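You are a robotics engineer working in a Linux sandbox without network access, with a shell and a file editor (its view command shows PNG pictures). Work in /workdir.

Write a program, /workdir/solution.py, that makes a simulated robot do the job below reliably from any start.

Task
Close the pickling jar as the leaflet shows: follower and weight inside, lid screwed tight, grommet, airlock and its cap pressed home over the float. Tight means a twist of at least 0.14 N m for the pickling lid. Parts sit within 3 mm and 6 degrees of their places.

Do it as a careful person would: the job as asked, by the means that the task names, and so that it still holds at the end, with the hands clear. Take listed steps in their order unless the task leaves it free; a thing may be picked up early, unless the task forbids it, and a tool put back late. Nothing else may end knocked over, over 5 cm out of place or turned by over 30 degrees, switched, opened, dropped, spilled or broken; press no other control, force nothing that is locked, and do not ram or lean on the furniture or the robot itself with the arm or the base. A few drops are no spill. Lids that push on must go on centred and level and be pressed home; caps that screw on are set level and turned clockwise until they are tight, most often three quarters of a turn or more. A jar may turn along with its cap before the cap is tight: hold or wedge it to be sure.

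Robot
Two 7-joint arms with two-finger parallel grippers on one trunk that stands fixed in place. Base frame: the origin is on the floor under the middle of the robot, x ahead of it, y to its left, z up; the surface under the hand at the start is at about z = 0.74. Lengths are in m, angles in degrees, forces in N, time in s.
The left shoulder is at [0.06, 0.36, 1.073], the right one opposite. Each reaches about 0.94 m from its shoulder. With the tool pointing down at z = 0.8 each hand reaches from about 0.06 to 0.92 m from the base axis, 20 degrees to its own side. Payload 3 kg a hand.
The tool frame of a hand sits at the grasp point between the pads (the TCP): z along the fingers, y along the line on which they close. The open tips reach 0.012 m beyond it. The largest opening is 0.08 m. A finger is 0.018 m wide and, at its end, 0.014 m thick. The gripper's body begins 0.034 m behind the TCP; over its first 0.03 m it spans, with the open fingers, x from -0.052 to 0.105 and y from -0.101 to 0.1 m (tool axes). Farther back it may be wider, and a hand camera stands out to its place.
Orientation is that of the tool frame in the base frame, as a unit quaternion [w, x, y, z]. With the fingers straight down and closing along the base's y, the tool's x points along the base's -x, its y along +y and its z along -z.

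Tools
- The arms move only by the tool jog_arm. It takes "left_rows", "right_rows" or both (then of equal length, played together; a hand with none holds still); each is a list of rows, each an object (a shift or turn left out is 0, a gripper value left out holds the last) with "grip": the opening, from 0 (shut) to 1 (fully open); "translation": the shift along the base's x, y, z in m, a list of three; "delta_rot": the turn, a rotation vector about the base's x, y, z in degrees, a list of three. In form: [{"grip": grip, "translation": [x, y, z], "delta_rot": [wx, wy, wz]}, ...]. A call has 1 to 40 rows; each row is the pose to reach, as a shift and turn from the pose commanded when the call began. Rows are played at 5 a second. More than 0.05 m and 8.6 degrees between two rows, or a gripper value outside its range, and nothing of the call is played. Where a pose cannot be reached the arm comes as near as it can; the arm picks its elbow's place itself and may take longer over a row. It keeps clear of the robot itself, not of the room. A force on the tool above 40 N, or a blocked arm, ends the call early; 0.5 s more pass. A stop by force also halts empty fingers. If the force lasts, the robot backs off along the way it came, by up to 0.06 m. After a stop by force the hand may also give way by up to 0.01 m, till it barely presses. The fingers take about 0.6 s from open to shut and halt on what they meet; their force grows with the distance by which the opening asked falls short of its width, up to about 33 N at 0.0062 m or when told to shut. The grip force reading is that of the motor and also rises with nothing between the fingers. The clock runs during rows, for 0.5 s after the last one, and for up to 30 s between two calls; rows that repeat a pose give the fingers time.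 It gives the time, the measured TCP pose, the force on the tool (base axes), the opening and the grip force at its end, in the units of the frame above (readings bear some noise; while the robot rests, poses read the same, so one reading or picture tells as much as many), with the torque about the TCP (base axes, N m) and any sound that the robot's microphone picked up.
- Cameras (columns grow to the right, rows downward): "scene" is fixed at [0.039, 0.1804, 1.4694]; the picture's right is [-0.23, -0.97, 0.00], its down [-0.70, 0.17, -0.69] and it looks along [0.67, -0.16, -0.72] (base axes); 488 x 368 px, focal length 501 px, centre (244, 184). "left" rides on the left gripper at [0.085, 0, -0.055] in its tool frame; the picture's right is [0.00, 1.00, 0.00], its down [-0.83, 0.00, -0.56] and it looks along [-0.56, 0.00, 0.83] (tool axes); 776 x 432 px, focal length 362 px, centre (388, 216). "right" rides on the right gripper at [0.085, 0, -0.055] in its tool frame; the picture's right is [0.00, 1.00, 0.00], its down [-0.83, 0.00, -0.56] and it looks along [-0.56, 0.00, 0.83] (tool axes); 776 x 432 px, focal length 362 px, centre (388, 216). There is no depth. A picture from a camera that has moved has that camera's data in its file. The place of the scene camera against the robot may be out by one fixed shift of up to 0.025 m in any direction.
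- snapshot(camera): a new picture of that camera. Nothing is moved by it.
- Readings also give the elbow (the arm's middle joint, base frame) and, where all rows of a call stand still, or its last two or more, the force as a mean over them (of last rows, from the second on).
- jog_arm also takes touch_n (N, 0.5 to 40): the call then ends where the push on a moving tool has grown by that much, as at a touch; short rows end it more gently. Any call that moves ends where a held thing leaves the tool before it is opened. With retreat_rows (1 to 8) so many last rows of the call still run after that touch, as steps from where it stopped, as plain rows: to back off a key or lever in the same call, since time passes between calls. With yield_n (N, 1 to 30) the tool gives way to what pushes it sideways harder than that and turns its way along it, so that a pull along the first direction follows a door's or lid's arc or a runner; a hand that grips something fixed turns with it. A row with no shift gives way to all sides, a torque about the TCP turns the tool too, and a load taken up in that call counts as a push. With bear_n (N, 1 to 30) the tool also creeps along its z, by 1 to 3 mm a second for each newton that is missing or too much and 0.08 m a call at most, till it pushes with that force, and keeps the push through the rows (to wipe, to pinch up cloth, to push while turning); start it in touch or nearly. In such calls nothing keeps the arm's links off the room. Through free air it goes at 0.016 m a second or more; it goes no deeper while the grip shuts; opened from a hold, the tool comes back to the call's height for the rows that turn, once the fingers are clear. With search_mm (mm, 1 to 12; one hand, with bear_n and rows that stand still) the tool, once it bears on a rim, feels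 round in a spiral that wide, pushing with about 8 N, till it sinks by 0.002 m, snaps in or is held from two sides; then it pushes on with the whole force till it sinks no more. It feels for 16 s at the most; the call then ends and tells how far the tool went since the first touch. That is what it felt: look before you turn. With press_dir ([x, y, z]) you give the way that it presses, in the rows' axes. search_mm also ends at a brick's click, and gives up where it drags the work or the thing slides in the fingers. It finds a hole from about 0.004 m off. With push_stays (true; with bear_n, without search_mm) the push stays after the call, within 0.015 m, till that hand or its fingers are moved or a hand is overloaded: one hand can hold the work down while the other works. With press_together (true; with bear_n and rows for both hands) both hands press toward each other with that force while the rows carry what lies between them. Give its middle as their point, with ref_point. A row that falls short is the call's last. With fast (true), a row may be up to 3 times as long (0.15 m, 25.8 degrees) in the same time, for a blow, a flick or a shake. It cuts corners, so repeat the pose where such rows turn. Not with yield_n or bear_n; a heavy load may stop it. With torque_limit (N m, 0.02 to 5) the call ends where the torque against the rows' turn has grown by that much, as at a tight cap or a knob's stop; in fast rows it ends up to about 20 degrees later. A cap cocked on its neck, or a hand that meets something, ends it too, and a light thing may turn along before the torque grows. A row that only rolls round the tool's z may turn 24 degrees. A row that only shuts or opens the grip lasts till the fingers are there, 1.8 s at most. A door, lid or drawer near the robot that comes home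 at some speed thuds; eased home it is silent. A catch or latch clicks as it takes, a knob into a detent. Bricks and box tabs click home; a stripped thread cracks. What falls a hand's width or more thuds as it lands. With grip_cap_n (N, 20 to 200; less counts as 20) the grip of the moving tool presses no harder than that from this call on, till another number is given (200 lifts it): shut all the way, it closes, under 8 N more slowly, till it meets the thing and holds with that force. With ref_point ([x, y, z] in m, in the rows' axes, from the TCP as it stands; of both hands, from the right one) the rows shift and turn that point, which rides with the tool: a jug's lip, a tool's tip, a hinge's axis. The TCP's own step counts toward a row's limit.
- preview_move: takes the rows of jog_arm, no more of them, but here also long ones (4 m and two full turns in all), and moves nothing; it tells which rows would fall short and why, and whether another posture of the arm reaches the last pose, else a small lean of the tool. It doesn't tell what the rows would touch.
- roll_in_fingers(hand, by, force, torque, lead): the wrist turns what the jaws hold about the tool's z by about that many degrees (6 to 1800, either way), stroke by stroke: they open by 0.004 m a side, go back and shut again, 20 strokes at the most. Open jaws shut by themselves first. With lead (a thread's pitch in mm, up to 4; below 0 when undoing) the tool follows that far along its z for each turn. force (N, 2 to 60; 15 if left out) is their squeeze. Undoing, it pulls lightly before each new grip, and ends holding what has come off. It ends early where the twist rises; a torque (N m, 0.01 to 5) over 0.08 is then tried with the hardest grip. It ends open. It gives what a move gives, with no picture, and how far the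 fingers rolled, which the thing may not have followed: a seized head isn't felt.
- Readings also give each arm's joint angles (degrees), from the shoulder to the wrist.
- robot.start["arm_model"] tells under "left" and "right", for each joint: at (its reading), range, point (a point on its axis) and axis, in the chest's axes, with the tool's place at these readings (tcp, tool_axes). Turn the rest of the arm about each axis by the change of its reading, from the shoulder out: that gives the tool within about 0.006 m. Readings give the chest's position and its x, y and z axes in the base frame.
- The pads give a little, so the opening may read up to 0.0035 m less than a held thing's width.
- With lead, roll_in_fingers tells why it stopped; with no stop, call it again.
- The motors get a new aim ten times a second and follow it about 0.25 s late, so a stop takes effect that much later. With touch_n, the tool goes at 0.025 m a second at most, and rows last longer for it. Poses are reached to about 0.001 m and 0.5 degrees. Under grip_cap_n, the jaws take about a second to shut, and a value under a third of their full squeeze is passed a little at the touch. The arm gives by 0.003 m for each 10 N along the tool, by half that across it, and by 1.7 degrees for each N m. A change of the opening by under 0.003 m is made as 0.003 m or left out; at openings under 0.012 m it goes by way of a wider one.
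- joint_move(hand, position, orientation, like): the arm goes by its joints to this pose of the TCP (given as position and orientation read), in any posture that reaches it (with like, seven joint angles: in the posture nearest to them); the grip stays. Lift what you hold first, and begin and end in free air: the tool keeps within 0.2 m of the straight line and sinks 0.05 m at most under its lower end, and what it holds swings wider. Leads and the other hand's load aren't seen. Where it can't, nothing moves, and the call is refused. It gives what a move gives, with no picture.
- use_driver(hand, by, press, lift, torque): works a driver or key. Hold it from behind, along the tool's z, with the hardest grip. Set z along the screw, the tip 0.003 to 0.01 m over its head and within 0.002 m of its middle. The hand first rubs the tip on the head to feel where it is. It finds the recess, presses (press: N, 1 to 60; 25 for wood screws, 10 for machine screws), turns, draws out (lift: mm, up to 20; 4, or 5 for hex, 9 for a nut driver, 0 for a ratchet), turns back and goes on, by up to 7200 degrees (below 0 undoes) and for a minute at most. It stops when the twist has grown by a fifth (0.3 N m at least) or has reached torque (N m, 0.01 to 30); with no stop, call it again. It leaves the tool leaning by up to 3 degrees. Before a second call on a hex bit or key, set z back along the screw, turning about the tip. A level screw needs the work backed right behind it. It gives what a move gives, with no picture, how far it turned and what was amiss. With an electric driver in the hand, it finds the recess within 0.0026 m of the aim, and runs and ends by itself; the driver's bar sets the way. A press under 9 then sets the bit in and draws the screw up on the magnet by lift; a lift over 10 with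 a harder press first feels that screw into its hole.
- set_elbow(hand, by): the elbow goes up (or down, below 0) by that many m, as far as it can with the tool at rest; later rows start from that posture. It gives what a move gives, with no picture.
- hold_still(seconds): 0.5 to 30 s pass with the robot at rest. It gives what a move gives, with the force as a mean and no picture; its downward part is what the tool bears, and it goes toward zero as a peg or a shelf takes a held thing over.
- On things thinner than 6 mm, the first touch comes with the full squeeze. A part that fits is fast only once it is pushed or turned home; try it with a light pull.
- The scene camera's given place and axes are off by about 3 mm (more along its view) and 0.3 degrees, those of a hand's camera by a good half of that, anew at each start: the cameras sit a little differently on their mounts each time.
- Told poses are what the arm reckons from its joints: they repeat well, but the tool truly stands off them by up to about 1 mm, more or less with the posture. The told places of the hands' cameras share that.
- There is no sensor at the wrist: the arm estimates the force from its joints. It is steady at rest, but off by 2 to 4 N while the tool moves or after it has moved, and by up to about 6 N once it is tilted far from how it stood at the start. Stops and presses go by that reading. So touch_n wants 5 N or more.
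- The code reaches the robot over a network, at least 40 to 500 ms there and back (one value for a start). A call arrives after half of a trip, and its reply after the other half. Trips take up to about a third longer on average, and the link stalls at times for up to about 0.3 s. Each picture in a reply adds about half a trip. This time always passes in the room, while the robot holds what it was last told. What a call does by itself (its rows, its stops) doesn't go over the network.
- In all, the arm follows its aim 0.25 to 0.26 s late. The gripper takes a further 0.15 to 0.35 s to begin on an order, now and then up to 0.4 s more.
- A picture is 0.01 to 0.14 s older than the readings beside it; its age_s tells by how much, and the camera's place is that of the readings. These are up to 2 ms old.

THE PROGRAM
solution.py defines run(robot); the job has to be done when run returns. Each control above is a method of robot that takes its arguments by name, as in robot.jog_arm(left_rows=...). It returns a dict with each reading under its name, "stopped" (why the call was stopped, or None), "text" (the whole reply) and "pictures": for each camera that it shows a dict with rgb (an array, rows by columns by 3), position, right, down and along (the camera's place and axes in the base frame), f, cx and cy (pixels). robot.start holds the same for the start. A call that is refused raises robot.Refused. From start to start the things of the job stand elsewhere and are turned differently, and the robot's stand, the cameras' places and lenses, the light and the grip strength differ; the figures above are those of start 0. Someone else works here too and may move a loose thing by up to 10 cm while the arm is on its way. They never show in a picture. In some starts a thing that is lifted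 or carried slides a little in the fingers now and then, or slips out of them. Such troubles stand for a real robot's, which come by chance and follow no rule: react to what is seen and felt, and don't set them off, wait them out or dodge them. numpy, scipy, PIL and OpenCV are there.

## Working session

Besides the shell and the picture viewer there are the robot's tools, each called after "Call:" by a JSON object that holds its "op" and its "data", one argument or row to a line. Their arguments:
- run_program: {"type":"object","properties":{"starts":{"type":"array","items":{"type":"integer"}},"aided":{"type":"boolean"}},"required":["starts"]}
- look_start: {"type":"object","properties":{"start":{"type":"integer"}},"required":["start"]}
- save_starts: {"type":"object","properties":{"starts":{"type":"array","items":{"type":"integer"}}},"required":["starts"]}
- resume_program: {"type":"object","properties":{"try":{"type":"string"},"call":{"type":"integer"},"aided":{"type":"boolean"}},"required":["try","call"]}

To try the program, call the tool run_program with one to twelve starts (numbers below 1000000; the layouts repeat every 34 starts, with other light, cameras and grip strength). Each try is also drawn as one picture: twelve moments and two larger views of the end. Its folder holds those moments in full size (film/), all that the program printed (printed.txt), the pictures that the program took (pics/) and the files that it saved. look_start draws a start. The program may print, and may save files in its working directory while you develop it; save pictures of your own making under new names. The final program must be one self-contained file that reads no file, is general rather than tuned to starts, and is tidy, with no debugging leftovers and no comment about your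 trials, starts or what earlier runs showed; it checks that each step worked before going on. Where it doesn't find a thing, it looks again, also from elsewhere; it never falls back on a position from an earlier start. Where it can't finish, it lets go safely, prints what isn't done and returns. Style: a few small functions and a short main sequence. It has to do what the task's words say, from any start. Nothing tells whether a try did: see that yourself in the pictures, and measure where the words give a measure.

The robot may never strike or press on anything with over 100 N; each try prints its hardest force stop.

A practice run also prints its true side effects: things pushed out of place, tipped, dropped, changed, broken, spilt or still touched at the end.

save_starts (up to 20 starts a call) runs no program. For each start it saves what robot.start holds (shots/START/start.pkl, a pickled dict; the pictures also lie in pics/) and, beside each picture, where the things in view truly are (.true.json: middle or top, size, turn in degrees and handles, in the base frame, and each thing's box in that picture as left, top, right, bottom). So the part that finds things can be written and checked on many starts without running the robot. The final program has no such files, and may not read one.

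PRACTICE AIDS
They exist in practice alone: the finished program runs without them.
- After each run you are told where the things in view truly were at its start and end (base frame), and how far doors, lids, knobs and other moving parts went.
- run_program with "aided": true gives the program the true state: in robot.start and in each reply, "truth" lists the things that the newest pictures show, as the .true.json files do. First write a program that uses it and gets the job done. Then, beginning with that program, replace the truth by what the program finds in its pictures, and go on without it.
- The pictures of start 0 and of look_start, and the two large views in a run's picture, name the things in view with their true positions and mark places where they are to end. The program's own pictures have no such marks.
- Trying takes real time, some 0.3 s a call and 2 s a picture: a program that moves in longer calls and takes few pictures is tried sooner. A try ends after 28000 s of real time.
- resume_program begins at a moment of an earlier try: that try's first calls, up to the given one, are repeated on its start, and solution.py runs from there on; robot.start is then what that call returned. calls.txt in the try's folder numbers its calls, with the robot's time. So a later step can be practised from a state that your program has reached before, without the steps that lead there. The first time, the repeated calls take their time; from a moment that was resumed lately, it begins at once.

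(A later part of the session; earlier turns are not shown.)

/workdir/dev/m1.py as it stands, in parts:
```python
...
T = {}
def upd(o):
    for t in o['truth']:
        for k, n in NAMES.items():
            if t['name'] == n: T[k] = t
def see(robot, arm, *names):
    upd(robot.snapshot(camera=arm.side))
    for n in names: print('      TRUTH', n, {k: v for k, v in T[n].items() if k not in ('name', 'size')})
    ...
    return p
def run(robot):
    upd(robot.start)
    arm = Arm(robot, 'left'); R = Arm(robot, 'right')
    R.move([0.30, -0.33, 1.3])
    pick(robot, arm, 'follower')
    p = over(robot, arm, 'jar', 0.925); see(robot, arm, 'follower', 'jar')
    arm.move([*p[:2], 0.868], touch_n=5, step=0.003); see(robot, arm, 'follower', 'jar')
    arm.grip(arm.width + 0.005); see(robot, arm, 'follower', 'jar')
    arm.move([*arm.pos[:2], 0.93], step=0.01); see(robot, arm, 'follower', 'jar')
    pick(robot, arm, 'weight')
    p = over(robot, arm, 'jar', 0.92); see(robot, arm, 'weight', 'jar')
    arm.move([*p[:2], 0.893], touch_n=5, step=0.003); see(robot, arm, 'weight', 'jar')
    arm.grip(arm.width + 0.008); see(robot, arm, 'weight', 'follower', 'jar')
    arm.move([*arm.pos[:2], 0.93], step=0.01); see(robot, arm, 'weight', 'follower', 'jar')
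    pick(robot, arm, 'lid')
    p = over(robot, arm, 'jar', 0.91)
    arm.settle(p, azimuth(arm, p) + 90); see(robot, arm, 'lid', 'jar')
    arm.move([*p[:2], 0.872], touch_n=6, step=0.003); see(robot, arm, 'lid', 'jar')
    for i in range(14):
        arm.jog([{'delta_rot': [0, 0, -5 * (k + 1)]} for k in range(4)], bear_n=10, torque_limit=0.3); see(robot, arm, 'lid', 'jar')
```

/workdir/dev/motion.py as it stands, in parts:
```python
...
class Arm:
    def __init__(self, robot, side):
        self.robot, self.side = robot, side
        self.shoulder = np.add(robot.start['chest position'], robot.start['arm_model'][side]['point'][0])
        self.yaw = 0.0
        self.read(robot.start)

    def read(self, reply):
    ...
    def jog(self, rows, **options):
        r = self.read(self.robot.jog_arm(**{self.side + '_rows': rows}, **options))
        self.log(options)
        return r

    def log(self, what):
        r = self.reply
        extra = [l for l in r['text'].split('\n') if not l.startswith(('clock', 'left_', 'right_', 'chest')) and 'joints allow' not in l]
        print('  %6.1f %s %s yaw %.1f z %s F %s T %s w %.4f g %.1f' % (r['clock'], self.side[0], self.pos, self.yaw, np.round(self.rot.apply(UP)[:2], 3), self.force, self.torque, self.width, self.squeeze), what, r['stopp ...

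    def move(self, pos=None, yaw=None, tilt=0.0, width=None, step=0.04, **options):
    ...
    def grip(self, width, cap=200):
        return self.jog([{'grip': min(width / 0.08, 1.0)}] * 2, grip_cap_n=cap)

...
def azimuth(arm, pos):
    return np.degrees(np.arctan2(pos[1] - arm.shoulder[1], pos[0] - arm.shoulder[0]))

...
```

```bash
cd /workdir; cat $(ls -d runs/* | tail -1)/printed.txt | cut -c1-420
```

```text
     2.6 r [ 0.2996 -0.3297  1.3   ] yaw 0.0 z [0.004 0.002] F [-0.1  1.2 -0.3] T [-0.2  -0.02 -0.05] w 0.0800 g 0.1 {} 
PICK follower
   plan 0.04000000000000002 -31.310684441604344
     5.4 l [ 0.706  -0.0332  1.0207] yaw -31.3 z [-0.004  0.001] F [1.  1.1 0.8] T [-0.09 -0.01  0.  ] w 0.0315 g 0.0 {} 
     7.1 l [ 0.7062 -0.0329  0.8307] yaw -31.3 z [-0.004  0.001] F [ 1.3 -0.5 -0.6] T [0.15 0.09 0.09] w 0.0315 g 0.1 {} 
      TRUTH follower {'centre': [0.706, -0.033, 0.755], 'yaw': 163.0, 'tilt': 0, 'foot_top_z': [0.74, 0.77]}
     8.4 l [ 0.7059 -0.0323  0.7926] yaw -31.4 z [ 0.01  -0.001] F [0.8 0.1 0.9] T [ 0.12 -0.03  0.15] w 0.0315 g 0.1 {} 
     9.2 l [ 0.7058 -0.0337  0.7912] yaw -31.4 z [-0.004  0.001] F [1.2 0.7 0.6] T [0.01 0.09 0.11] w 0.0315 g 0.2 {} 
     9.9 l [ 0.7061 -0.0331  0.7932] yaw -31.4 z [-0.002 -0.001] F [ 1.   0.6 -0.2] T [-0.04  0.04  0.13] w 0.0315 g 0.1 {} 
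    10.9 l [ 0.7066 -0.0329  0.7718] yaw -31.4 z [-0.002  0.001] F [1.6 0.4 0.8] T [-0.07  0.11  0.14] w 0.0315 g 0.1 {} 
    11.7 l [ 0.7053 -0.0322  0.7721] yaw -31.4 z [0.004 0.001] F [1.9 0.4 0.5] T [-0.06  0.29  0.06] w 0.0315 g 0.0 {} 
    12.5 l [ 0.7063 -0.0339  0.7715] yaw -31.4 z [0.006 0.   ] F [1.3 0.1 0.3] T [-0.02  0.16 -0.07] w 0.0315 g 0.1 {} 
    13.2 l [ 0.7054 -0.033   0.7718] yaw -31.4 z [-0.002 -0.006] F [1.4 0.1 0.6] T [-0.02  0.16 -0.03] w 0.0315 g 0.1 {} 
    15.2 l [ 0.7061 -0.033   0.7723] yaw -31.4 z [-0.006 -0.   ] F [1.5 0.1 1. ] T [0.08 0.1  0.04] w 0.0110 g 20.1 {'grip_cap_n': 20} 
      TRUTH follower {'centre': [0.705, -0.034, 0.755], 'yaw': 163.0, 'tilt': 0, 'foot_top_z': [0.74, 0.77]}
    16.1 l [ 0.7053 -0.0324  0.8013] yaw -31.4 z [0.004 0.001] F [2.2 0.4 0.8] T [-0.01  0.29  0.09] w 0.0110 g 20.0 {} 
      TRUTH follower {'centre': [0.705, -0.033, 0.784], 'yaw': 163.0, 'tilt': 1, 'foot_top_z': [0.769, 0.799]}
    18.0 l [ 0.7052 -0.0326  1.0195] yaw -31.3 z [-0.004 -0.005] F [ 1.2  0.4 -0.1] T [0.06 0.   0.16] w 0.0110 g 20.0 {} 
    20.3 l [0.5953 0.1214 1.0212] yaw -24.1 z [0.002 0.002] F [ 1.1 -0.3  0.7] T [ 0.08  0.12 -0.03] w 0.0107 g 19.3 {} 
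    22.2 l [0.593  0.1225 0.9248] yaw -24.1 z [ 0.004 -0.001] F [1.7 0.4 0. ] T [-0.03  0.17  0.  ] w 0.0107 g 19.5 {} 
    23.0 l [0.5937 0.1216 0.9249] yaw -24.1 z [0.002 0.002] F [ 1.4  0.5 -0.1] T [-0.02  0.11  0.07] w 0.0107 g 19.1 {} 
    23.8 l [0.5945 0.1225 0.9248] yaw -24.1 z [-0.003 -0.003] F [1.8 0.3 0.2] T [0.05 0.09 0.04] w 0.0107 g 18.4 {} 
    24.6 l [0.5935 0.1218 0.926 ] yaw -24.1 z [-0.001 -0.006] F [ 1.7  0.  -0.1] T [ 0.15 -0.02  0.03] w 0.0107 g 19.0 {} 
    25.4 l [0.5946 0.1223 0.9244] yaw -24.1 z [-0.003  0.007] F [1.4 0.3 0.2] T [0.05 0.07 0.04] w 0.0107 g 18.9 {} 
      TRUTH follower {'centre': [0.593, 0.122, 0.902], 'yaw': 168.0, 'tilt': 2, 'foot_top_z': [0.886, 0.918]}
      TRUTH jar {'centre': [0.594, 0.122, 0.81], 'yaw': -79.0, 'tilt': 0, 'foot_top_z': [0.74, 0.88]}
    29.1 l [0.5942 0.1218 0.8858] yaw -24.1 z [0.002 0.002] F [1.4 0.9 0.9] T [0.   0.04 0.14] w 0.0107 g 19.1 {'touch_n': 5} stopped in row 15 (left hand): the force on the tool changed by as much as was asked; the commanded pose now lies on the row's line, as far along as the tool got stopped in row 15 (left hand): the force on the tool changed by as much as was asked; the commanded pose now lies on the row's line,
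      TRUTH follower {'centre': [0.593, 0.121, 0.863], 'yaw': 168.0, 'tilt': 0, 'foot_top_z': [0.848, 0.878]}
      TRUTH jar {'centre': [0.594, 0.122, 0.81], 'yaw': -79.0, 'tilt': 0, 'foot_top_z': [0.74, 0.88]}
    30.6 l [0.5944 0.1221 0.8857] yaw -24.0 z [0.002 0.002] F [2.  2.7 0.9] T [ 0.05 -0.05  0.17] w 0.0152 g 0.1 {'grip_cap_n': 200} 
      TRUTH follower {'centre': [0.593, 0.12, 0.863], 'yaw': 167.0, 'tilt': 0, 'foot_top_z': [0.848, 0.878]}
      TRUTH jar {'centre': [0.594, 0.122, 0.81], 'yaw': -79.0, 'tilt': 0, 'foot_top_z': [0.74, 0.88]}
    32.2 l [0.5935 0.122  0.9298] yaw -24.1 z [0.002 0.002] F [1.7 0.9 0.1] T [0.07 0.21 0.06] w 0.0158 g 0.0 {} 
      TRUTH follower {'centre': [0.592, 0.12, 0.863], 'yaw': 169.0, 'tilt': 0, 'foot_top_z': [0.848, 0.878]}
      TRUTH jar {'centre': [0.592, 0.121, 0.81], 'yaw': -77.0, 'tilt': 0, 'foot_top_z': [0.74, 0.88]}
PICK weight
   plan 0.022194747328109624 -49.19667869320852
    33.5 l [0.5934 0.1225 1.0199] yaw -24.1 z [-0.005 -0.005] F [2.1 0.  0.7] T [0.14 0.18 0.06] w 0.0158 g 0.0 {} 
    35.5 l [ 0.4762 -0.1229  1.0201] yaw -48.8 z [0.006 0.004] F [ 1.6  0.4 -0.4] T [0.14 0.17 0.13] w 0.0597 g 0.0 {} 
    37.1 l [ 0.4763 -0.1219  0.8243] yaw -49.3 z [-0.005 -0.002] F [0.  0.2 2. ] T [0.06 0.05 0.14] w 0.0597 g 0.2 {} 
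      TRUTH weight {'centre': [0.476, -0.122, 0.749], 'yaw': -44.0, 'tilt': 0, 'foot_top_z': [0.74, 0.758]}
    38.4 l [ 0.4763 -0.1218  0.784 ] yaw -49.3 z [0.002 0.004] F [1.7 0.8 0.5] T [-0.03  0.2   0.1 ] w 0.0597 g 0.0 {} 
    39.3 l [ 0.4763 -0.1224  0.7642] yaw -49.2 z [-0.003 -0.003] F [2.6 0.4 0.7] T [0.07 0.39 0.19] w 0.0597 g 0.0 {} 
    40.1 l [ 0.4753 -0.1214  0.7637] yaw -49.3 z [0.003 0.001] F [ 2.3  0.6 -0.1] T [0.04 0.26 0.13] w 0.0597 g 0.1 {} 
    40.8 l [ 0.4762 -0.1224  0.7644] yaw -49.3 z [0.003 0.001] F [ 1.7  0.9 -0.1] T [-0.09  0.21  0.12] w 0.0597 g 0.1 {} 
    41.6 l [ 0.4764 -0.1222  0.7644] yaw -49.2 z [-0.003 -0.003] F [ 1.6  0.3 -0.4] T [-0.06  0.16  0.11] w 0.0597 g 0.0 {} 
    43.4 l [ 0.4764 -0.1222  0.7643] yaw -49.2 z [-0.003 -0.003] F [ 1.4  0.5 -0.4] T [-0.09  0.17  0.11] w 0.0403 g 18.3 {'grip_cap_n': 20} 
      TRUTH weight {'centre': [0.475, -0.123, 0.749], 'yaw': -44.0, 'tilt': 0, 'foot_top_z': [0.74, 0.758]}
    44.3 l [ 0.4754 -0.121   0.7928] yaw -49.2 z [0.002 0.004] F [ 1.9 -0.1  0.3] T [0.06 0.22 0.06] w 0.0403 g 18.2 {} 
      TRUTH weight {'centre': [0.475, -0.121, 0.778], 'yaw': -44.0, 'tilt': 1, 'foot_top_z': [0.769, 0.787]}
    46.4 l [ 0.4754 -0.1213  1.0212] yaw -49.2 z [-0.002 -0.005] F [1.8 0.4 1. ] T [0.12 0.21 0.16] w 0.0403 g 18.0 {} 
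    48.3 l [0.5925 0.1211 1.0188] yaw -24.2 z [-0.003  0.005] F [ 1.  -0.5 -0.2] T [0.07 0.   0.03] w 0.0403 g 18.3 {} 
    49.5 l [0.5913 0.1207 0.9205] yaw -24.3 z [ 0.004 -0.001] F [ 1.   1.2 -0.2] T [0.01 0.04 0.06] w 0.0403 g 18.4 {} 
    50.3 l [0.5929 0.1208 0.9205] yaw -24.3 z [0.002 0.002] F [ 1.7  1.1 -0.3] T [-0.2   0.18  0.11] w 0.0403 g 18.1 {} 
    51.0 l [0.5914 0.121  0.9196] yaw -24.2 z [-0.003 -0.003] F [2.1 0.8 0.3] T [0.1  0.12 0.03] w 0.0403 g 18.4 {} 
    51.8 l [0.5915 0.1212 0.9196] yaw -24.2 z [ 0.004 -0.001] F [1.9 0.9 0.2] T [0.13 0.14 0.03] w 0.0403 g 18.5 {} 
    52.6 l [0.5927 0.1211 0.9199] yaw -24.2 z [-0.008  0.002] F [ 2.   0.6 -0.2] T [0.05 0.15 0.11] w 0.0403 g 18.3 {} 
      TRUTH weight {'centre': [0.592, 0.12, 0.905], 'yaw': -19.0, 'tilt': 0, 'foot_top_z': [0.896, 0.914]}
      TRUTH jar {'centre': [0.592, 0.121, 0.81], 'yaw': -77.0, 'tilt': 0, 'foot_top_z': [0.74, 0.88]}
    55.1 l [0.5922 0.1209 0.8931] yaw -24.2 z [0.008 0.   ] F [ 1.1 -0.3 -0.7] T [0.13 0.08 0.1 ] w 0.0403 g 18.4 {'touch_n': 5} 
      TRUTH weight {'centre': [0.592, 0.12, 0.878], 'yaw': -19.0, 'tilt': 1, 'foot_top_z': [0.868, 0.887]}
      TRUTH jar {'centre': [0.592, 0.121, 0.81], 'yaw': -77.0, 'tilt': 0, 'foot_top_z': [0.74, 0.88]}
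    56.4 l [0.5922 0.121  0.8933] yaw -24.2 z [0.008 0.   ] F [1.6 0.  0.1] T [0.03 0.08 0.12] w 0.0483 g 0.0 {'grip_cap_n': 200} 
      TRUTH weight {'centre': [0.593, 0.123, 0.861], 'yaw': -19.0, 'tilt': 0, 'foot_top_z': [0.852, 0.87]}
      TRUTH follower {'centre': [0.593, 0.123, 0.863], 'yaw': 170.0, 'tilt': 0, 'foot_top_z': [0.848, 0.878]}
      TRUTH jar {'centre': [0.592, 0.121, 0.81], 'yaw': -77.0, 'tilt': 0, 'foot_top_z': [0.74, 0.88]}
    57.8 l [0.5916 0.1208 0.9305] yaw -24.3 z [-0.004  0.001] F [ 1.6 -0.4 -0.7] T [0.29 0.15 0.02] w 0.0483 g 0.0 {} 
      TRUTH weight {'centre': [0.593, 0.123, 0.861], 'yaw': -19.0, 'tilt': 0, 'foot_top_z': [0.852, 0.87]}
      TRUTH follower {'centre': [0.593, 0.123, 0.863], 'yaw': 170.0, 'tilt': 0, 'foot_top_z': [0.848, 0.878]}
      TRUTH jar {'centre': [0.592, 0.121, 0.81], 'yaw': -77.0, 'tilt': 0, 'foot_top_z': [0.74, 0.88]}
PICK lid
   plan 0.007400431199672458 -39.99435877681797
    59.1 l [0.5915 0.1212 1.0198] yaw -24.3 z [-0.004  0.001] F [ 1.4  1.2 -0.5] T [-0.08  0.08 -0.02] w 0.0483 g 0.0 {} 
    60.7 l [0.7146 0.1221 1.0195] yaw -39.9 z [-0.002  0.005] F [ 1.3 -0.6 -0.6] T [0.07 0.03 0.07] w 0.0800 g 0.1 {} 
    62.5 l [0.7143 0.1215 0.8164] yaw -39.9 z [-0.    -0.006] F [0.7 0.7 1.1] T [0.   0.02 0.02] w 0.0800 g 0.1 {} 
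      TRUTH lid {'centre': [0.714, 0.122, 0.751], 'yaw': -141.0, 'tilt': 0, 'foot_top_z': [0.74, 0.762]}
    63.8 l [0.7138 0.1218 0.7743] yaw -39.9 z [ 0.006 -0.   ] F [2.2 0.4 1.7] T [0.02 0.26 0.09] w 0.0800 g 0.1 {} 
    64.8 l [0.7141 0.1223 0.7547] yaw -39.9 z [-0.006  0.   ] F [0.8 0.2 0.7] T [0.02 0.07 0.15] w 0.0800 g 0.0 {} 
    66.7 l [0.7139 0.1225 0.7546] yaw -39.9 z [-0.006  0.   ] F [0.6 0.  0.6] T [0.02 0.08 0.14] w 0.0602 g 31.1 {'grip_cap_n': 200} 
      TRUTH lid {'centre': [0.713, 0.121, 0.751], 'yaw': -142.0, 'tilt': 0, 'foot_top_z': [0.74, 0.762]}
    67.5 l [0.713  0.1222 0.785 ] yaw -39.9 z [-0.002  0.007] F [ 2.   0.3 -0.8] T [0.03 0.14 0.01] w 0.0602 g 31.4 {} 
      TRUTH lid {'centre': [0.713, 0.121, 0.781], 'yaw': -142.0, 'tilt': 1, 'foot_top_z': [0.77, 0.793]}
    69.5 l [0.7138 0.1219 1.02  ] yaw -39.9 z [-0.003 -0.003] F [ 1.4  0.7 -0.6] T [ 0.1   0.21 -0.04] w 0.0602 g 31.2 {} 
    70.9 l [0.5915 0.1209 1.0195] yaw -24.4 z [ 0.002 -0.   ] F [ 1.7 -0.2  0.1] T [0.06 0.14 0.11] w 0.0602 g 31.5 {} 
    72.1 l [0.5923 0.1207 0.911 ] yaw -24.5 z [ 0.004 -0.001] F [2.  0.1 1.1] T [0.03 0.12 0.04] w 0.0602 g 30.8 {} 
    72.8 l [0.5924 0.1206 0.9096] yaw -24.0 z [-0.003  0.005] F [1.7 0.2 0.7] T [0.08 0.08 0.06] w 0.0602 g 30.4 {} 
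    73.6 l [0.5916 0.1216 0.9092] yaw -24.0 z [ 0.002 -0.   ] F [ 1.8 -0.2  0.7] T [-0.03  0.08  0.15] w 0.0602 g 31.4 {} 
    74.4 l [0.5922 0.1208 0.9106] yaw -24.0 z [ 0.002 -0.   ] F [ 2.1 -0.6  0.5] T [0.04 0.27 0.05] w 0.0602 g 30.9 {} 
    77.3 l [0.5923 0.1208 0.9103] yaw 65.6 z [-0.003 -0.002] F [ 0.6 -0.3  0.5] T [0.15 0.15 0.05] w 0.0602 g 30.4 {} 
      TRUTH lid {'centre': [0.592, 0.12, 0.907], 'yaw': -36.0, 'tilt': 1, 'foot_top_z': [0.895, 0.918]}
      TRUTH jar {'centre': [0.592, 0.121, 0.81], 'yaw': -77.0, 'tilt': 0, 'foot_top_z': [0.74, 0.88]}
    79.4 l [0.5923 0.1211 0.8944] yaw 65.5 z [ 0.003 -0.008] F [0.9 0.4 1.5] T [-0.02  0.15  0.2 ] w 0.0602 g 30.8 {'touch_n': 6} stopped in row 7 (left hand): the force on the tool changed by as much as was asked; the commanded pose now lies on the row's line, as far along as the tool got stopped in row 7 (left hand): the force on the tool changed by as much as was asked; the commanded pose now lies on the row's lin
      TRUTH lid {'centre': [0.592, 0.12, 0.891], 'yaw': -36.0, 'tilt': 0, 'foot_top_z': [0.88, 0.902]}
      TRUTH jar {'centre': [0.592, 0.121, 0.81], 'yaw': -77.0, 'tilt': 0, 'foot_top_z': [0.74, 0.88]}
    80.9 l [0.5917 0.1211 0.8887] yaw 45.8 z [ 0.001 -0.002] F [ 0.7 -2.4  0.6] T [0.12 0.13 0.12] w 0.0600 g 30.3 {'bear_n': 10, 'torque_limit': 0.3} 
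      TRUTH lid {'centre': [0.591, 0.12, 0.885], 'yaw': -58.0, 'tilt': 1, 'foot_top_z': [0.874, 0.897]}
      TRUTH jar {'centre': [0.59, 0.119, 0.81], 'yaw': -78.0, 'tilt': 0, 'foot_top_z': [0.74, 0.881]}
    82.4 l [0.5919 0.1199 0.8876] yaw 25.7 z [ 0.002 -0.002] F [-3.9 -0.2 10.2] T [0.08 0.4  0.04] w 0.0600 g 30.7 {'bear_n': 10, 'torque_limit': 0.3} 
      TRUTH lid {'centre': [0.591, 0.119, 0.884], 'yaw': -78.0, 'tilt': 1, 'foot_top_z': [0.873, 0.896]}
      TRUTH jar {'centre': [0.59, 0.119, 0.81], 'yaw': -78.0, 'tilt': 1, 'foot_top_z': [0.74, 0.881]}
    84.3 l [0.5919 0.1203 0.8873] yaw 5.4 z [ 0.002 -0.006] F [-2.6 -1.4  8.5] T [0.18 0.24 0.06] w 0.0600 g 30.3 {'bear_n': 10, 'torque_limit': 0.3} 
      TRUTH lid {'centre': [0.591, 0.12, 0.884], 'yaw': -98.0, 'tilt': 1, 'foot_top_z': [0.872, 0.895]}
      TRUTH jar {'centre': [0.59, 0.119, 0.81], 'yaw': -79.0, 'tilt': 1, 'foot_top_z': [0.74, 0.881]}
    85.8 l [0.5917 0.1213 0.8868] yaw -14.1 z [ 0.003 -0.004] F [-1.8  2.   6.8] T [0.12 0.05 0.06] w 0.0600 g 30.8 {'bear_n': 10, 'torque_limit': 0.3} 
      TRUTH lid {'centre': [0.591, 0.121, 0.884], 'yaw': -118.0, 'tilt': 0, 'foot_top_z': [0.872, 0.895]}
      TRUTH jar {'centre': [0.59, 0.121, 0.81], 'yaw': -82.0, 'tilt': 0, 'foot_top_z': [0.74, 0.881]}
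    87.2 l [0.5924 0.1216 0.8868] yaw -34.1 z [ 0.001 -0.004] F [-2.4  2.5 10.2] T [-0.13  0.21  0.03] w 0.0600 g 31.5 {'bear_n': 10, 'torque_limit': 0.3} 
      TRUTH lid {'centre': [0.592, 0.121, 0.883], 'yaw': -138.0, 'tilt': 1, 'foot_top_z': [0.872, 0.895]}
      TRUTH jar {'centre': [0.591, 0.122, 0.81], 'yaw': -83.0, 'tilt': 0, 'foot_top_z': [0.74, 0.881]}
    88.7 l [0.5925 0.1215 0.8866] yaw -54.3 z [-0.003 -0.005] F [-0.8  2.1  9.1] T [ 0.06  0.21 -0.07] w 0.0600 g 30.3 {'bear_n': 10, 'torque_limit': 0.3} 
      TRUTH lid {'centre': [0.592, 0.121, 0.883], 'yaw': -158.0, 'tilt': 1, 'foot_top_z': [0.872, 0.895]}
      TRUTH jar {'centre': [0.591, 0.122, 0.81], 'yaw': -84.0, 'tilt': 0, 'foot_top_z': [0.74, 0.881]}
    90.6 l [0.5939 0.1219 0.8861] yaw -74.2 z [-0.006 -0.005] F [0.9 2.4 9.9] T [-0.28  0.55 -0.01] w 0.0600 g 31.0 {'bear_n': 10, 'torque_limit': 0.3} 
      TRUTH lid {'centre': [0.593, 0.121, 0.883], 'yaw': -178.0, 'tilt': 0, 'foot_top_z': [0.872, 0.894]}
      TRUTH jar {'centre': [0.593, 0.122, 0.81], 'yaw': -88.0, 'tilt': 0, 'foot_top_z': [0.74, 0.88]}
    92.0 l [0.5941 0.1225 0.8856] yaw -94.1 z [-0.01  -0.007] F [ 2.1  2.1 10.5] T [0.04 0.43 0.14] w 0.0600 g 30.7 {'bear_n': 10, 'torque_limit': 0.3} 
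      TRUTH lid {'centre': [0.593, 0.122, 0.883], 'yaw': 162.0, 'tilt': 0, 'foot_top_z': [0.872, 0.894]}
      TRUTH jar {'centre': [0.594, 0.122, 0.81], 'yaw': -88.0, 'tilt': 0, 'foot_top_z': [0.74, 0.88]}
    93.6 l [0.594  0.1217 0.8856] yaw -114.1 z [-0.008  0.002] F [ 2.3  0.  10.9] T [ 0.15  0.63 -0.03] w 0.0600 g 30.9 {'bear_n': 10, 'torque_limit': 0.3} 
      TRUTH lid {'centre': [0.594, 0.122, 0.882], 'yaw': 142.0, 'tilt': 0, 'foot_top_z': [0.871, 0.894]}
      TRUTH jar {'centre': [0.594, 0.122, 0.81], 'yaw': -89.0, 'tilt': 0, 'foot_top_z': [0.74, 0.88]}
    95.0 l [0.5941 0.1218 0.8852] yaw -134.2 z [-0.009  0.005] F [5. 1. 9.] T [0.26 0.45 0.01] w 0.0600 g 30.4 {'bear_n': 10, 'torque_limit': 0.3} 
      TRUTH lid {'centre': [0.594, 0.121, 0.882], 'yaw': 122.0, 'tilt': 0, 'foot_top_z': [0.871, 0.893]}
      TRUTH jar {'centre': [0.594, 0.121, 0.81], 'yaw': -89.0, 'tilt': 0, 'foot_top_z': [0.74, 0.88]}
    96.9 l [0.5935 0.1216 0.8848] yaw -154.3 z [-0.002  0.008] F [2.6 1.2 7.8] T [0.09 0.42 0.12] w 0.0600 g 30.9 {'bear_n': 10, 'torque_limit': 0.3} 
      TRUTH lid {'centre': [0.593, 0.121, 0.882], 'yaw': 102.0, 'tilt': 0, 'foot_top_z': [0.871, 0.893]}
      TRUTH jar {'centre': [0.594, 0.121, 0.81], 'yaw': -90.0, 'tilt': 0, 'foot_top_z': [0.74, 0.88]}
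    98.4 l [0.5938 0.1215 0.8845] yaw -174.2 z [0.002 0.008] F [ 1.9 -0.8 10.8] T [0.53 0.35 0.1 ] w 0.0600 g 30.6 {'bear_n': 10, 'torque_limit': 0.3} 
      TRUTH lid {'centre': [0.594, 0.121, 0.882], 'yaw': 83.0, 'tilt': 0, 'foot_top_z': [0.871, 0.893]}
      TRUTH jar {'centre': [0.594, 0.121, 0.81], 'yaw': -91.0, 'tilt': 0, 'foot_top_z': [0.74, 0.88]}
    99.9 l [0.5935 0.1213 0.8844] yaw -194.4 z [0.003 0.01 ] F [ 1.3 -0.6 10.6] T [ 0.36  0.12 -0.01] w 0.0600 g 30.4 {'bear_n': 10, 'torque_limit': 0.3} 
      TRUTH lid {'centre': [0.593, 0.12, 0.881], 'yaw': 63.0, 'tilt': 0, 'foot_top_z': [0.87, 0.893]}
      TRUTH jar {'centre': [0.593, 0.12, 0.81], 'yaw': -91.0, 'tilt': 0, 'foot_top_z': [0.74, 0.88]}
   101.4 l [0.5935 0.1215 0.8842] yaw -214.1 z [0.008 0.006] F [ 1.6 -0.5  8.8] T [0.36 0.06 0.09] w 0.0600 g 30.8 {'bear_n': 10, 'torque_limit': 0.3} 
      TRUTH lid {'centre': [0.593, 0.12, 0.881], 'yaw': 43.0, 'tilt': 0, 'foot_top_z': [0.87, 0.892]}
      TRUTH jar {'centre': [0.593, 0.12, 0.81], 'yaw': -91.0, 'tilt': 0, 'foot_top_z': [0.74, 0.88]}
```

```bash
cd /workdir; python3 - <<'E'
s=open('dev/motion.py').read()
s=s.replace("""        self.yaw = 0.0
        self.read(robot.start)""","""        self.hand = 1 if side == 'left' else -1
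        self.yaw = azimuth(self, robot.start[side + '_position']) + self.hand * robot.start[side + '_joint angles'][6]
        self.read(robot.start)""")
s=s.replace("self.shoulder = np.add(robot.start['chest position'], robot.start['arm_model'][side]['point'][0])","self.shoulder = np.array([0.06, 0.36 if side == 'left' else -0.36, 1.073])")
s=s.replace("what, r['stopped'] or '', *extra)","what, *[e[:330] for e in extra])")
open('dev/motion.py','w').write(s)
s=open('dev/m1.py').read()
open('dev/mlib.py','w').write(s[:s.index('def run(')])
E
cat > dev/m2.py <<'E'
def run(robot):
    upd(robot.start)
    arm = Arm(robot, 'left')
    arm.grip(0.075); see(robot, arm, 'lid', 'jar')
    p = np.array([*T['lid']['centre'][:2], T['lid']['foot_top_z'][0] + 0.015])
    arm.move(p, azimuth(arm, p) + 90)
    arm.grip(0); see(robot, arm, 'lid', 'jar')
    for i in range(14):
        arm.jog([{'delta_rot': [0, 0, -5 * (k + 1)]} for k in range(4)], bear_n=20, torque_limit=0.3); see(robot, arm, 'lid', 'jar')
E
cat dev/motion.py dev/mlib.py dev/m2.py > solution.py; tail -3 runs/009_start17/calls.txt
```

```text
102 100.0 s snapshot
103 101.4 s jog_arm
104 101.6 s snapshot
```

Call:
{"op": "resume_program", "data": {
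  "try": "runs/009_start17",
  "call": 103,
  "aided": true
}}

```text
start 17: the program ran to its end; ended at 136 s after 34 calls; force stops 0; side effects: pj lid is still touched; picture: runs/010_start17/film.png
truly, at the start (base frame, m): pickling jar middle [0.594, 0.122, 0.81], turned -79.0 degrees; pickle follower middle [0.706, -0.033, 0.755], turned 163.0 degrees; pickling weight middle [0.476, -0.122, 0.749], turned -44.0 degrees; airlock float middle [0.45, -0.031, 0.755], turned -16.0 degrees; pickling lid middle [0.714, 0.122, 0.751], turned -141.0 degrees; rubber grommet middle [0.605, -0.1, 0.749], turned -70.0 degrees; airlock middle [0.364, -0.091, 0.777], turned -144.0 degrees; airlock cap middle [0.447, 0.117, 0.746], turned -124.0 degrees; pickling jar leaflet middle [0.557, -0.294, 0.873], turned -179.0 degrees; drying block middle [0.364, -0.091, 0.75], turned -144.0 degrees
truly, at the end (base frame, m): pickling jar middle [0.596, 0.119, 0.81], turned -95.0 degrees; pickle follower middle [0.594, 0.118, 0.863], turned 153.0 degrees; airlock float middle [0.45, -0.031, 0.755], turned -16.0 degrees; pickling lid middle [0.595, 0.119, 0.878], turned 123.0 degrees; rubber grommet middle [0.605, -0.1, 0.749], turned -70.0 degrees; airlock middle [0.364, -0.091, 0.777], turned -144.0 degrees; airlock cap middle [0.447, 0.117, 0.746], turned -124.0 degrees; drying block middle [0.364, -0.091, 0.75], turned -144.0 degrees; pickling jar leaflet middle [0.557, -0.294, 0.873], turned -179.0 degrees
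l [0.5959 0.1209 0.8827] yaw -94.1 z [-0.    -0.006] F [ 1.6  6.  19. ] T [0.03 0.35 0.02] w 0.0605 g 31.0 {'bear_n': 20, 'torque_limit': 0.3}
      TRUTH lid {'centre': [0.595, 0.119, 0.88], 'yaw': -117.0, 'tilt': 1, 'foot_top_z': [0.868, 0.891]}
      TRUTH jar {'centre': [0.595, 0.12, 0.81], 'yaw': -94.0, 'tilt': 1, 'foot_top_z': [0.74, 0.881]}
   128.3 l [0.5965 0.1213 0.8821] yaw -114.1 z [0.002 0.001] F [ 2.9  6.5 19. ] T [-0.02  0.27  0.13] w 0.0605 g 30.7 {'bear_n': 20, 'torque_limit': 0.3}
      TRUTH lid {'centre': [0.595, 0.12, 0.879], 'yaw': -137.0, 'tilt': 0, 'foot_top_z': [0.868, 0.891]}
      TRUTH jar {'centre': [0.595, 0.12, 0.81], 'yaw': -94.0, 'tilt': 0, 'foot_top_z': [0.74, 0.88]}
   129.8 l [0.5968 0.121  0.8818] yaw -134.0 z [0.005 0.004] F [ 4.4  5.9 20.2] T [0.2  0.4  0.07] w 0.0605 g 30.9 {'bear_n': 20, 'torque_limit': 0.3}
      TRUTH lid {'centre': [0.595, 0.12, 0.879], 'yaw': -157.0, 'tilt': 0, 'foot_top_z': [0.868, 0.89]}
      TRUTH jar {'centre': [0.596, 0.12, 0.81], 'yaw': -95.0, 'tilt': 0, 'foot_top_z': [0.74, 0.88]}
   131.3 l [0.5968 0.1205 0.8817] yaw -154.1 z [0.01  0.002] F [ 5.9  4.7 20.2] T [0.1  0.41 0.14] w 0.0605 g 30.0 {'bear_n': 20, 'torque_limit': 0.3}
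      TRUTH lid {'centre': [0.595, 0.119, 0.879], 'yaw': -177.0, 'tilt': 0, 'foot_top_z': [0.868, 0.89]}
      TRUTH jar {'centre': [0.595, 0.119, 0.81], 'yaw': -95.0, 'tilt': 0, 'foot_top_z': [0.74, 0.88]}
   132.8 l [0.5972 0.1205 0.8811] yaw -174.0 z [0.008 0.   ] F [ 6.2  4.1 19.9] T [0.12 0.34 0.21] w 0.0605 g 30.5 {'bear_n': 20, 'torque_limit': 0.3}
      TRUTH lid {'centre': [0.596, 0.119, 0.879], 'yaw': 163.0, 'tilt': 0, 'foot_top_z': [0.868, 0.89]}
      TRUTH jar {'centre': [0.596, 0.119, 0.81], 'yaw': -95.0, 'tilt': 0, 'foot_top_z': [0.74, 0.88]}
   134.3 l [0.5969 0.1201 0.8809] yaw -194.2 z [ 0.01  -0.001] F [ 7.6  1.2 18.3] T [0.15 0.26 0.17] w 0.0605 g 30.4 {'bear_n': 20, 'torque_limit': 0.3}
      TRUTH lid {'centre': [0.595, 0.119, 0.878], 'yaw': 143.0, 'tilt': 0, 'foot_top_z': [0.867, 0.89]}
      TRUTH jar {'centre': [0.596, 0.119, 0.81], 'yaw': -95.0, 'tilt': 0, 'foot_top_z': [0.74, 0.88]}
   135.9 l [0.5971 0.1196 0.8809] yaw -213.7 z [ 0.01  -0.003] F [ 5.1  2.2 20.3] T [0.01 0.16 0.24] w 0.0605 g 30.7 {'bear_n': 20, 'torque_limit': 0.3}
      TRUTH lid {'centre': [0.595, 0.119, 0.878], 'yaw': 123.0, 'tilt': 0, 'foot_top_z': [0.867, 0.889]}
      TRUTH jar {'centre': [0.596, 0.119, 0.81], 'yaw': -95.0, 'tilt': 0, 'foot_top_z': [0.74, 0.88]}
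```

```bash
cd /workdir; cat $(ls -d runs/* | tail -1)/printed.txt | cut -c1-420
```

```text
   103.1 l [0.5935 0.1214 0.8842] yaw -214.1 z [0.006 0.006] F [ 1.6 -0.2  1.2] T [0.17 0.14 0.07] w 0.0750 g 0.1 {'grip_cap_n': 200}
      TRUTH lid {'centre': [0.593, 0.12, 0.881], 'yaw': 43.0, 'tilt': 0, 'foot_top_z': [0.87, 0.892]}
      TRUTH jar {'centre': [0.593, 0.12, 0.81], 'yaw': -91.0, 'tilt': 0, 'foot_top_z': [0.74, 0.88]}
   107.6 l [0.5919 0.1207 0.8806] yaw -74.4 z [0.006 0.001] F [1.1 0.6 0.6] T [-0.03  0.14  0.  ] w 0.0750 g 0.0 {}
   112.1 l [0.593  0.1201 0.8844] yaw 65.6 z [ 0.006 -0.001] F [ 1.8  0.7 -0.2] T [0.   0.12 0.03] w 0.0750 g 0.2 {}
   114.0 l [0.5933 0.1199 0.8844] yaw 65.6 z [ 0.004 -0.002] F [1.7 0.8 0. ] T [-0.01  0.17  0.11] w 0.0607 g 31.3 {'grip_cap_n': 200}
      TRUTH lid {'centre': [0.593, 0.12, 0.881], 'yaw': 43.0, 'tilt': 0, 'foot_top_z': [0.87, 0.892]}
      TRUTH jar {'centre': [0.593, 0.12, 0.81], 'yaw': -91.0, 'tilt': 0, 'foot_top_z': [0.74, 0.88]}
   115.4 l [0.5932 0.1201 0.8842] yaw 45.8 z [0.002 0.001] F [-5.7  4.8 19.4] T [0.11 0.44 0.1 ] w 0.0607 g 30.6 {'bear_n': 20, 'torque_limit': 0.3}
      TRUTH lid {'centre': [0.593, 0.12, 0.881], 'yaw': 23.0, 'tilt': 0, 'foot_top_z': [0.87, 0.892]}
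      TRUTH jar {'centre': [0.593, 0.12, 0.81], 'yaw': -91.0, 'tilt': 0, 'foot_top_z': [0.74, 0.88]}
   116.9 l [0.5931 0.1203 0.884 ] yaw 26.1 z [0.001 0.002] F [-3.6  4.6 18.1] T [0.19 0.32 0.14] w 0.0607 g 30.8 {'bear_n': 20, 'torque_limit': 0.3}
      TRUTH lid {'centre': [0.593, 0.12, 0.881], 'yaw': 3.0, 'tilt': 0, 'foot_top_z': [0.87, 0.892]}
      TRUTH jar {'centre': [0.593, 0.12, 0.81], 'yaw': -91.0, 'tilt': 0, 'foot_top_z': [0.74, 0.88]}
   118.4 l [0.5932 0.1207 0.8838] yaw 6.0 z [0.002 0.002] F [-4.5  5.3 19.2] T [0.21 0.25 0.1 ] w 0.0607 g 30.9 {'bear_n': 20, 'torque_limit': 0.3}
      TRUTH lid {'centre': [0.594, 0.12, 0.881], 'yaw': -17.0, 'tilt': 0, 'foot_top_z': [0.87, 0.892]}
      TRUTH jar {'centre': [0.594, 0.12, 0.81], 'yaw': -91.0, 'tilt': 0, 'foot_top_z': [0.74, 0.88]}
   119.9 l [0.5934 0.1211 0.8835] yaw -14.0 z [ 0.004 -0.   ] F [-4.8  5.  18.7] T [0.22 0.01 0.01] w 0.0607 g 30.6 {'bear_n': 20, 'torque_limit': 0.3}
      TRUTH lid {'centre': [0.594, 0.12, 0.88], 'yaw': -37.0, 'tilt': 0, 'foot_top_z': [0.869, 0.892]}
      TRUTH jar {'centre': [0.594, 0.12, 0.81], 'yaw': -91.0, 'tilt': 0, 'foot_top_z': [0.74, 0.88]}
   121.4 l [0.5942 0.1208 0.8835] yaw -34.2 z [ 0.005 -0.004] F [-3.   4.2 20.1] T [0.02 0.12 0.07] w 0.0605 g 30.1 {'bear_n': 20, 'torque_limit': 0.3}
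      TRUTH lid {'centre': [0.595, 0.119, 0.881], 'yaw': -57.0, 'tilt': 1, 'foot_top_z': [0.869, 0.892]}
      TRUTH jar {'centre': [0.594, 0.12, 0.81], 'yaw': -92.0, 'tilt': 1, 'foot_top_z': [0.74, 0.881]}
   123.3 l [0.5945 0.1206 0.8833] yaw -53.9 z [ 0.004 -0.005] F [-2.4  5.7 21.2] T [-0.01  0.27 -0.07] w 0.0605 g 30.8 {'bear_n': 20, 'torque_limit': 0.3}
      TRUTH lid {'centre': [0.595, 0.119, 0.88], 'yaw': -77.0, 'tilt': 1, 'foot_top_z': [0.869, 0.892]}
      TRUTH jar {'centre': [0.594, 0.12, 0.81], 'yaw': -92.0, 'tilt': 1, 'foot_top_z': [0.74, 0.881]}
   125.2 l [0.5947 0.1208 0.883 ] yaw -74.2 z [ 0.002 -0.007] F [-1.4  5.6 20.1] T [-0.13  0.3   0.13] w 0.0605 g 30.7 {'bear_n': 20, 'torque_limit': 0.3}
      TRUTH lid {'centre': [0.595, 0.119, 0.88], 'yaw': -97.0, 'tilt': 1, 'foot_top_z': [0.869, 0.891]}
      TRUTH jar {'centre': [0.595, 0.12, 0.81], 'yaw': -93.0, 'tilt': 1, 'foot_top_z': [0.74, 0.881]}
   126.8 l [0.5959 0.1209 0.8827] yaw -94.1 z [-0.    -0.006] F [ 1.6  6.  19. ] T [0.03 0.35 0.02] w 0.0605 g 31.0 {'bear_n': 20, 'torque_limit': 0.3}
      TRUTH lid {'centre': [0.595, 0.119, 0.88], 'yaw': -117.0, 'tilt': 1, 'foot_top_z': [0.868, 0.891]}
      TRUTH jar {'centre': [0.595, 0.12, 0.81], 'yaw': -94.0, 'tilt': 1, 'foot_top_z': [0.74, 0.881]}
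   128.3 l [0.5965 0.1213 0.8821] yaw -114.1 z [0.002 0.001] F [ 2.9  6.5 19. ] T [-0.02  0.27  0.13] w 0.0605 g 30.7 {'bear_n': 20, 'torque_limit': 0.3}
      TRUTH lid {'centre': [0.595, 0.12, 0.879], 'yaw': -137.0, 'tilt': 0, 'foot_top_z': [0.868, 0.891]}
      TRUTH jar {'centre': [0.595, 0.12, 0.81], 'yaw': -94.0, 'tilt': 0, 'foot_top_z': [0.74, 0.88]}
   129.8 l [0.5968 0.121  0.8818] yaw -134.0 z [0.005 0.004] F [ 4.4  5.9 20.2] T [0.2  0.4  0.07] w 0.0605 g 30.9 {'bear_n': 20, 'torque_limit': 0.3}
      TRUTH lid {'centre': [0.595, 0.12, 0.879], 'yaw': -157.0, 'tilt': 0, 'foot_top_z': [0.868, 0.89]}
      TRUTH jar {'centre': [0.596, 0.12, 0.81], 'yaw': -95.0, 'tilt': 0, 'foot_top_z': [0.74, 0.88]}
   131.3 l [0.5968 0.1205 0.8817] yaw -154.1 z [0.01  0.002] F [ 5.9  4.7 20.2] T [0.1  0.41 0.14] w 0.0605 g 30.0 {'bear_n': 20, 'torque_limit': 0.3}
      TRUTH lid {'centre': [0.595, 0.119, 0.879], 'yaw': -177.0, 'tilt': 0, 'foot_top_z': [0.868, 0.89]}
      TRUTH jar {'centre': [0.595, 0.119, 0.81], 'yaw': -95.0, 'tilt': 0, 'foot_top_z': [0.74, 0.88]}
   132.8 l [0.5972 0.1205 0.8811] yaw -174.0 z [0.008 0.   ] F [ 6.2  4.1 19.9] T [0.12 0.34 0.21] w 0.0605 g 30.5 {'bear_n': 20, 'torque_limit': 0.3}
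      TRUTH lid {'centre': [0.596, 0.119, 0.879], 'yaw': 163.0, 'tilt': 0, 'foot_top_z': [0.868, 0.89]}
      TRUTH jar {'centre': [0.596, 0.119, 0.81], 'yaw': -95.0, 'tilt': 0, 'foot_top_z': [0.74, 0.88]}
   134.3 l [0.5969 0.1201 0.8809] yaw -194.2 z [ 0.01  -0.001] F [ 7.6  1.2 18.3] T [0.15 0.26 0.17] w 0.0605 g 30.4 {'bear_n': 20, 'torque_limit': 0.3}
      TRUTH lid {'centre': [0.595, 0.119, 0.878], 'yaw': 143.0, 'tilt': 0, 'foot_top_z': [0.867, 0.89]}
      TRUTH jar {'centre': [0.596, 0.119, 0.81], 'yaw': -95.0, 'tilt': 0, 'foot_top_z': [0.74, 0.88]}
   135.9 l [0.5971 0.1196 0.8809] yaw -213.7 z [ 0.01  -0.003] F [ 5.1  2.2 20.3] T [0.01 0.16 0.24] w 0.0605 g 30.7 {'bear_n': 20, 'torque_limit': 0.3}
      TRUTH lid {'centre': [0.595, 0.119, 0.878], 'yaw': 123.0, 'tilt': 0, 'foot_top_z': [0.867, 0.889]}
      TRUTH jar {'centre': [0.596, 0.119, 0.81], 'yaw': -95.0, 'tilt': 0, 'foot_top_z': [0.74, 0.88]}
```

```bash
cd /workdir; cat > dev/m2.py <<'E'
def run(robot):
    upd(robot.start)
    arm = Arm(robot, 'left')
    arm.grip(0.075); see(robot, arm, 'lid', 'jar')
    p = np.array([*T['lid']['centre'][:2], T['lid']['foot_top_z'][0] + 0.015])
    arm.move(p, azimuth(arm, p) + 90)
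    arm.grip(0); see(robot, arm, 'lid', 'jar')
    for i in range(16):
        r = arm.jog([{'delta_rot': [0, 0, -3 * (k + 1)]} for k in range(5)], bear_n=20, torque_limit=0.3); see(robot, arm, 'lid', 'jar')
        if r['stopped']: break
    arm.read(robot.hold_still(seconds=1)); arm.log('hold')
    arm.grip(0.075); see(robot, arm, 'lid', 'jar')
    arm.move(arm.pos + [0, 0, 0.05]); see(robot, arm, 'lid', 'jar')
E
cat dev/motion.py dev/mlib.py dev/m2.py > solution.py; tail -3 runs/010_start17/calls.txt
```

```text
135 134.5 s snapshot
136 135.9 s jog_arm
137 136.0 s snapshot
```

Call:
{"op": "resume_program", "data": {
  "try": "runs/010_start17",
  "call": 136,
  "aided": true
}}

```text
start 17: the program ran to its end; ended at 181 s after 43 calls; force stops 0; side effects: none; picture: runs/011_start17/film.png
truly, at the start (base frame, m): pickling jar middle [0.594, 0.122, 0.81], turned -79.0 degrees; pickle follower middle [0.706, -0.033, 0.755], turned 163.0 degrees; pickling weight middle [0.476, -0.122, 0.749], turned -44.0 degrees; airlock float middle [0.45, -0.031, 0.755], turned -16.0 degrees; pickling lid middle [0.714, 0.122, 0.751], turned -141.0 degrees; rubber grommet middle [0.605, -0.1, 0.749], turned -70.0 degrees; airlock middle [0.364, -0.091, 0.777], turned -144.0 degrees; airlock cap middle [0.447, 0.117, 0.746], turned -124.0 degrees; pickling jar leaflet middle [0.557, -0.294, 0.873], turned -179.0 degrees; drying block middle [0.364, -0.091, 0.75], turned -144.0 degrees
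truly, at the end (base frame, m): pickling jar middle [0.594, 0.116, 0.81], turned 48.0 degrees; pickle follower middle [0.594, 0.117, 0.863], turned -67.0 degrees; pickling weight middle [0.593, 0.118, 0.861], turned 101.0 degrees; airlock float middle [0.45, -0.031, 0.755], turned -16.0 degrees; pickling lid middle [0.594, 0.116, 0.878], turned -114.0 degrees; rubber grommet middle [0.605, -0.1, 0.749], turned -70.0 degrees; airlock middle [0.364, -0.091, 0.777], turned -144.0 degrees; airlock cap middle [0.447, 0.117, 0.746], turned -124.0 degrees; drying block middle [0.364, -0.091, 0.75], turned -144.0 degrees; pickling jar leaflet middle [0.557, -0.294, 0.873], turned -179.0 degrees
 0.49] w 0.0612 g 30.2 {'bear_n': 20, 'torque_limit': 0.3}
      TRUTH lid {'centre': [0.595, 0.115, 0.878], 'yaw': -54.0, 'tilt': 0, 'foot_top_z': [0.867, 0.889]}
      TRUTH jar {'centre': [0.595, 0.115, 0.81], 'yaw': 108.0, 'tilt': 0, 'foot_top_z': [0.74, 0.88]}
   171.1 l [0.5971 0.1172 0.88  ] yaw -128.6 z [ 0.011 -0.008] F [ 1.8 -0.4 19.7] T [0.06 0.23 0.48] w 0.0612 g 30.8 {'bear_n': 20, 'torque_limit': 0.3}
      TRUTH lid {'centre': [0.596, 0.115, 0.878], 'yaw': -69.0, 'tilt': 0, 'foot_top_z': [0.867, 0.889]}
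      TRUTH jar {'centre': [0.596, 0.115, 0.81], 'yaw': 93.0, 'tilt': 0, 'foot_top_z': [0.74, 0.88]}
   172.8 l [0.5968 0.1175 0.8799] yaw -143.6 z [ 0.01  -0.011] F [ 0.   0.5 20.3] T [0.03 0.1  0.56] w 0.0612 g 30.7 {'bear_n': 20, 'torque_limit': 0.3}
      TRUTH lid {'centre': [0.595, 0.116, 0.878], 'yaw': -84.0, 'tilt': 0, 'foot_top_z': [0.867, 0.889]}
      TRUTH jar {'centre': [0.595, 0.116, 0.81], 'yaw': 78.0, 'tilt': 0, 'foot_top_z': [0.74, 0.88]}
   174.5 l [0.5966 0.1171 0.8799] yaw -158.6 z [ 0.008 -0.013] F [ 0.1  0.4 20.8] T [-0.09  0.17  0.62] w 0.0612 g 30.8 {'bear_n': 20, 'torque_limit': 0.3}
      TRUTH lid {'centre': [0.594, 0.116, 0.878], 'yaw': -99.0, 'tilt': 0, 'foot_top_z': [0.867, 0.889]}
      TRUTH jar {'centre': [0.594, 0.116, 0.81], 'yaw': 63.0, 'tilt': 0, 'foot_top_z': [0.74, 0.88]}
   176.2 l [0.5967 0.117  0.8798] yaw -173.6 z [ 0.005 -0.016] F [-2.3  1.1 22.7] T [-0.17  0.09  0.34] w 0.0612 g 30.6 {'bear_n': 20, 'torque_limit': 0.3}
      TRUTH lid {'centre': [0.595, 0.116, 0.878], 'yaw': -114.0, 'tilt': 0, 'foot_top_z': [0.867, 0.889]}
      TRUTH jar {'centre': [0.595, 0.116, 0.81], 'yaw': 48.0, 'tilt': 0, 'foot_top_z': [0.74, 0.88]}
   178.0 l [0.5969 0.1172 0.8798] yaw -174.0 z [ 0.005 -0.016] F [-0.6  0.5 21.4] T [-0.18  0.21  0.32] w 0.0612 g 30.9 hold
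   179.6 l [0.5967 0.1172 0.8798] yaw -174.0 z [ 0.005 -0.016] F [1.8 1.  0.4] T [-0.11  0.18  0.02] w 0.0752 g 0.1 {'grip_cap_n': 200}
      TRUTH lid {'centre': [0.594, 0.116, 0.878], 'yaw': -114.0, 'tilt': 0, 'foot_top_z': [0.867, 0.889]}
      TRUTH jar {'centre': [0.594, 0.116, 0.81], 'yaw': 48.0, 'tilt': 0, 'foot_top_z': [0.74, 0.88]}
   180.7 l [0.5946 0.1186 0.9195] yaw -174.5 z [-0.004  0.01 ] F [1.5 0.6 0.4] T [0.07 0.21 0.03] w 0.0752 g 0.0 {}
      TRUTH lid {'centre': [0.594, 0.116, 0.878], 'yaw': -114.0, 'tilt': 0, 'foot_top_z': [0.867, 0.889]}
      TRUTH jar {'centre': [0.594, 0.116, 0.81], 'yaw': 48.0, 'tilt': 0, 'foot_top_z': [0.74, 0.88]}
```

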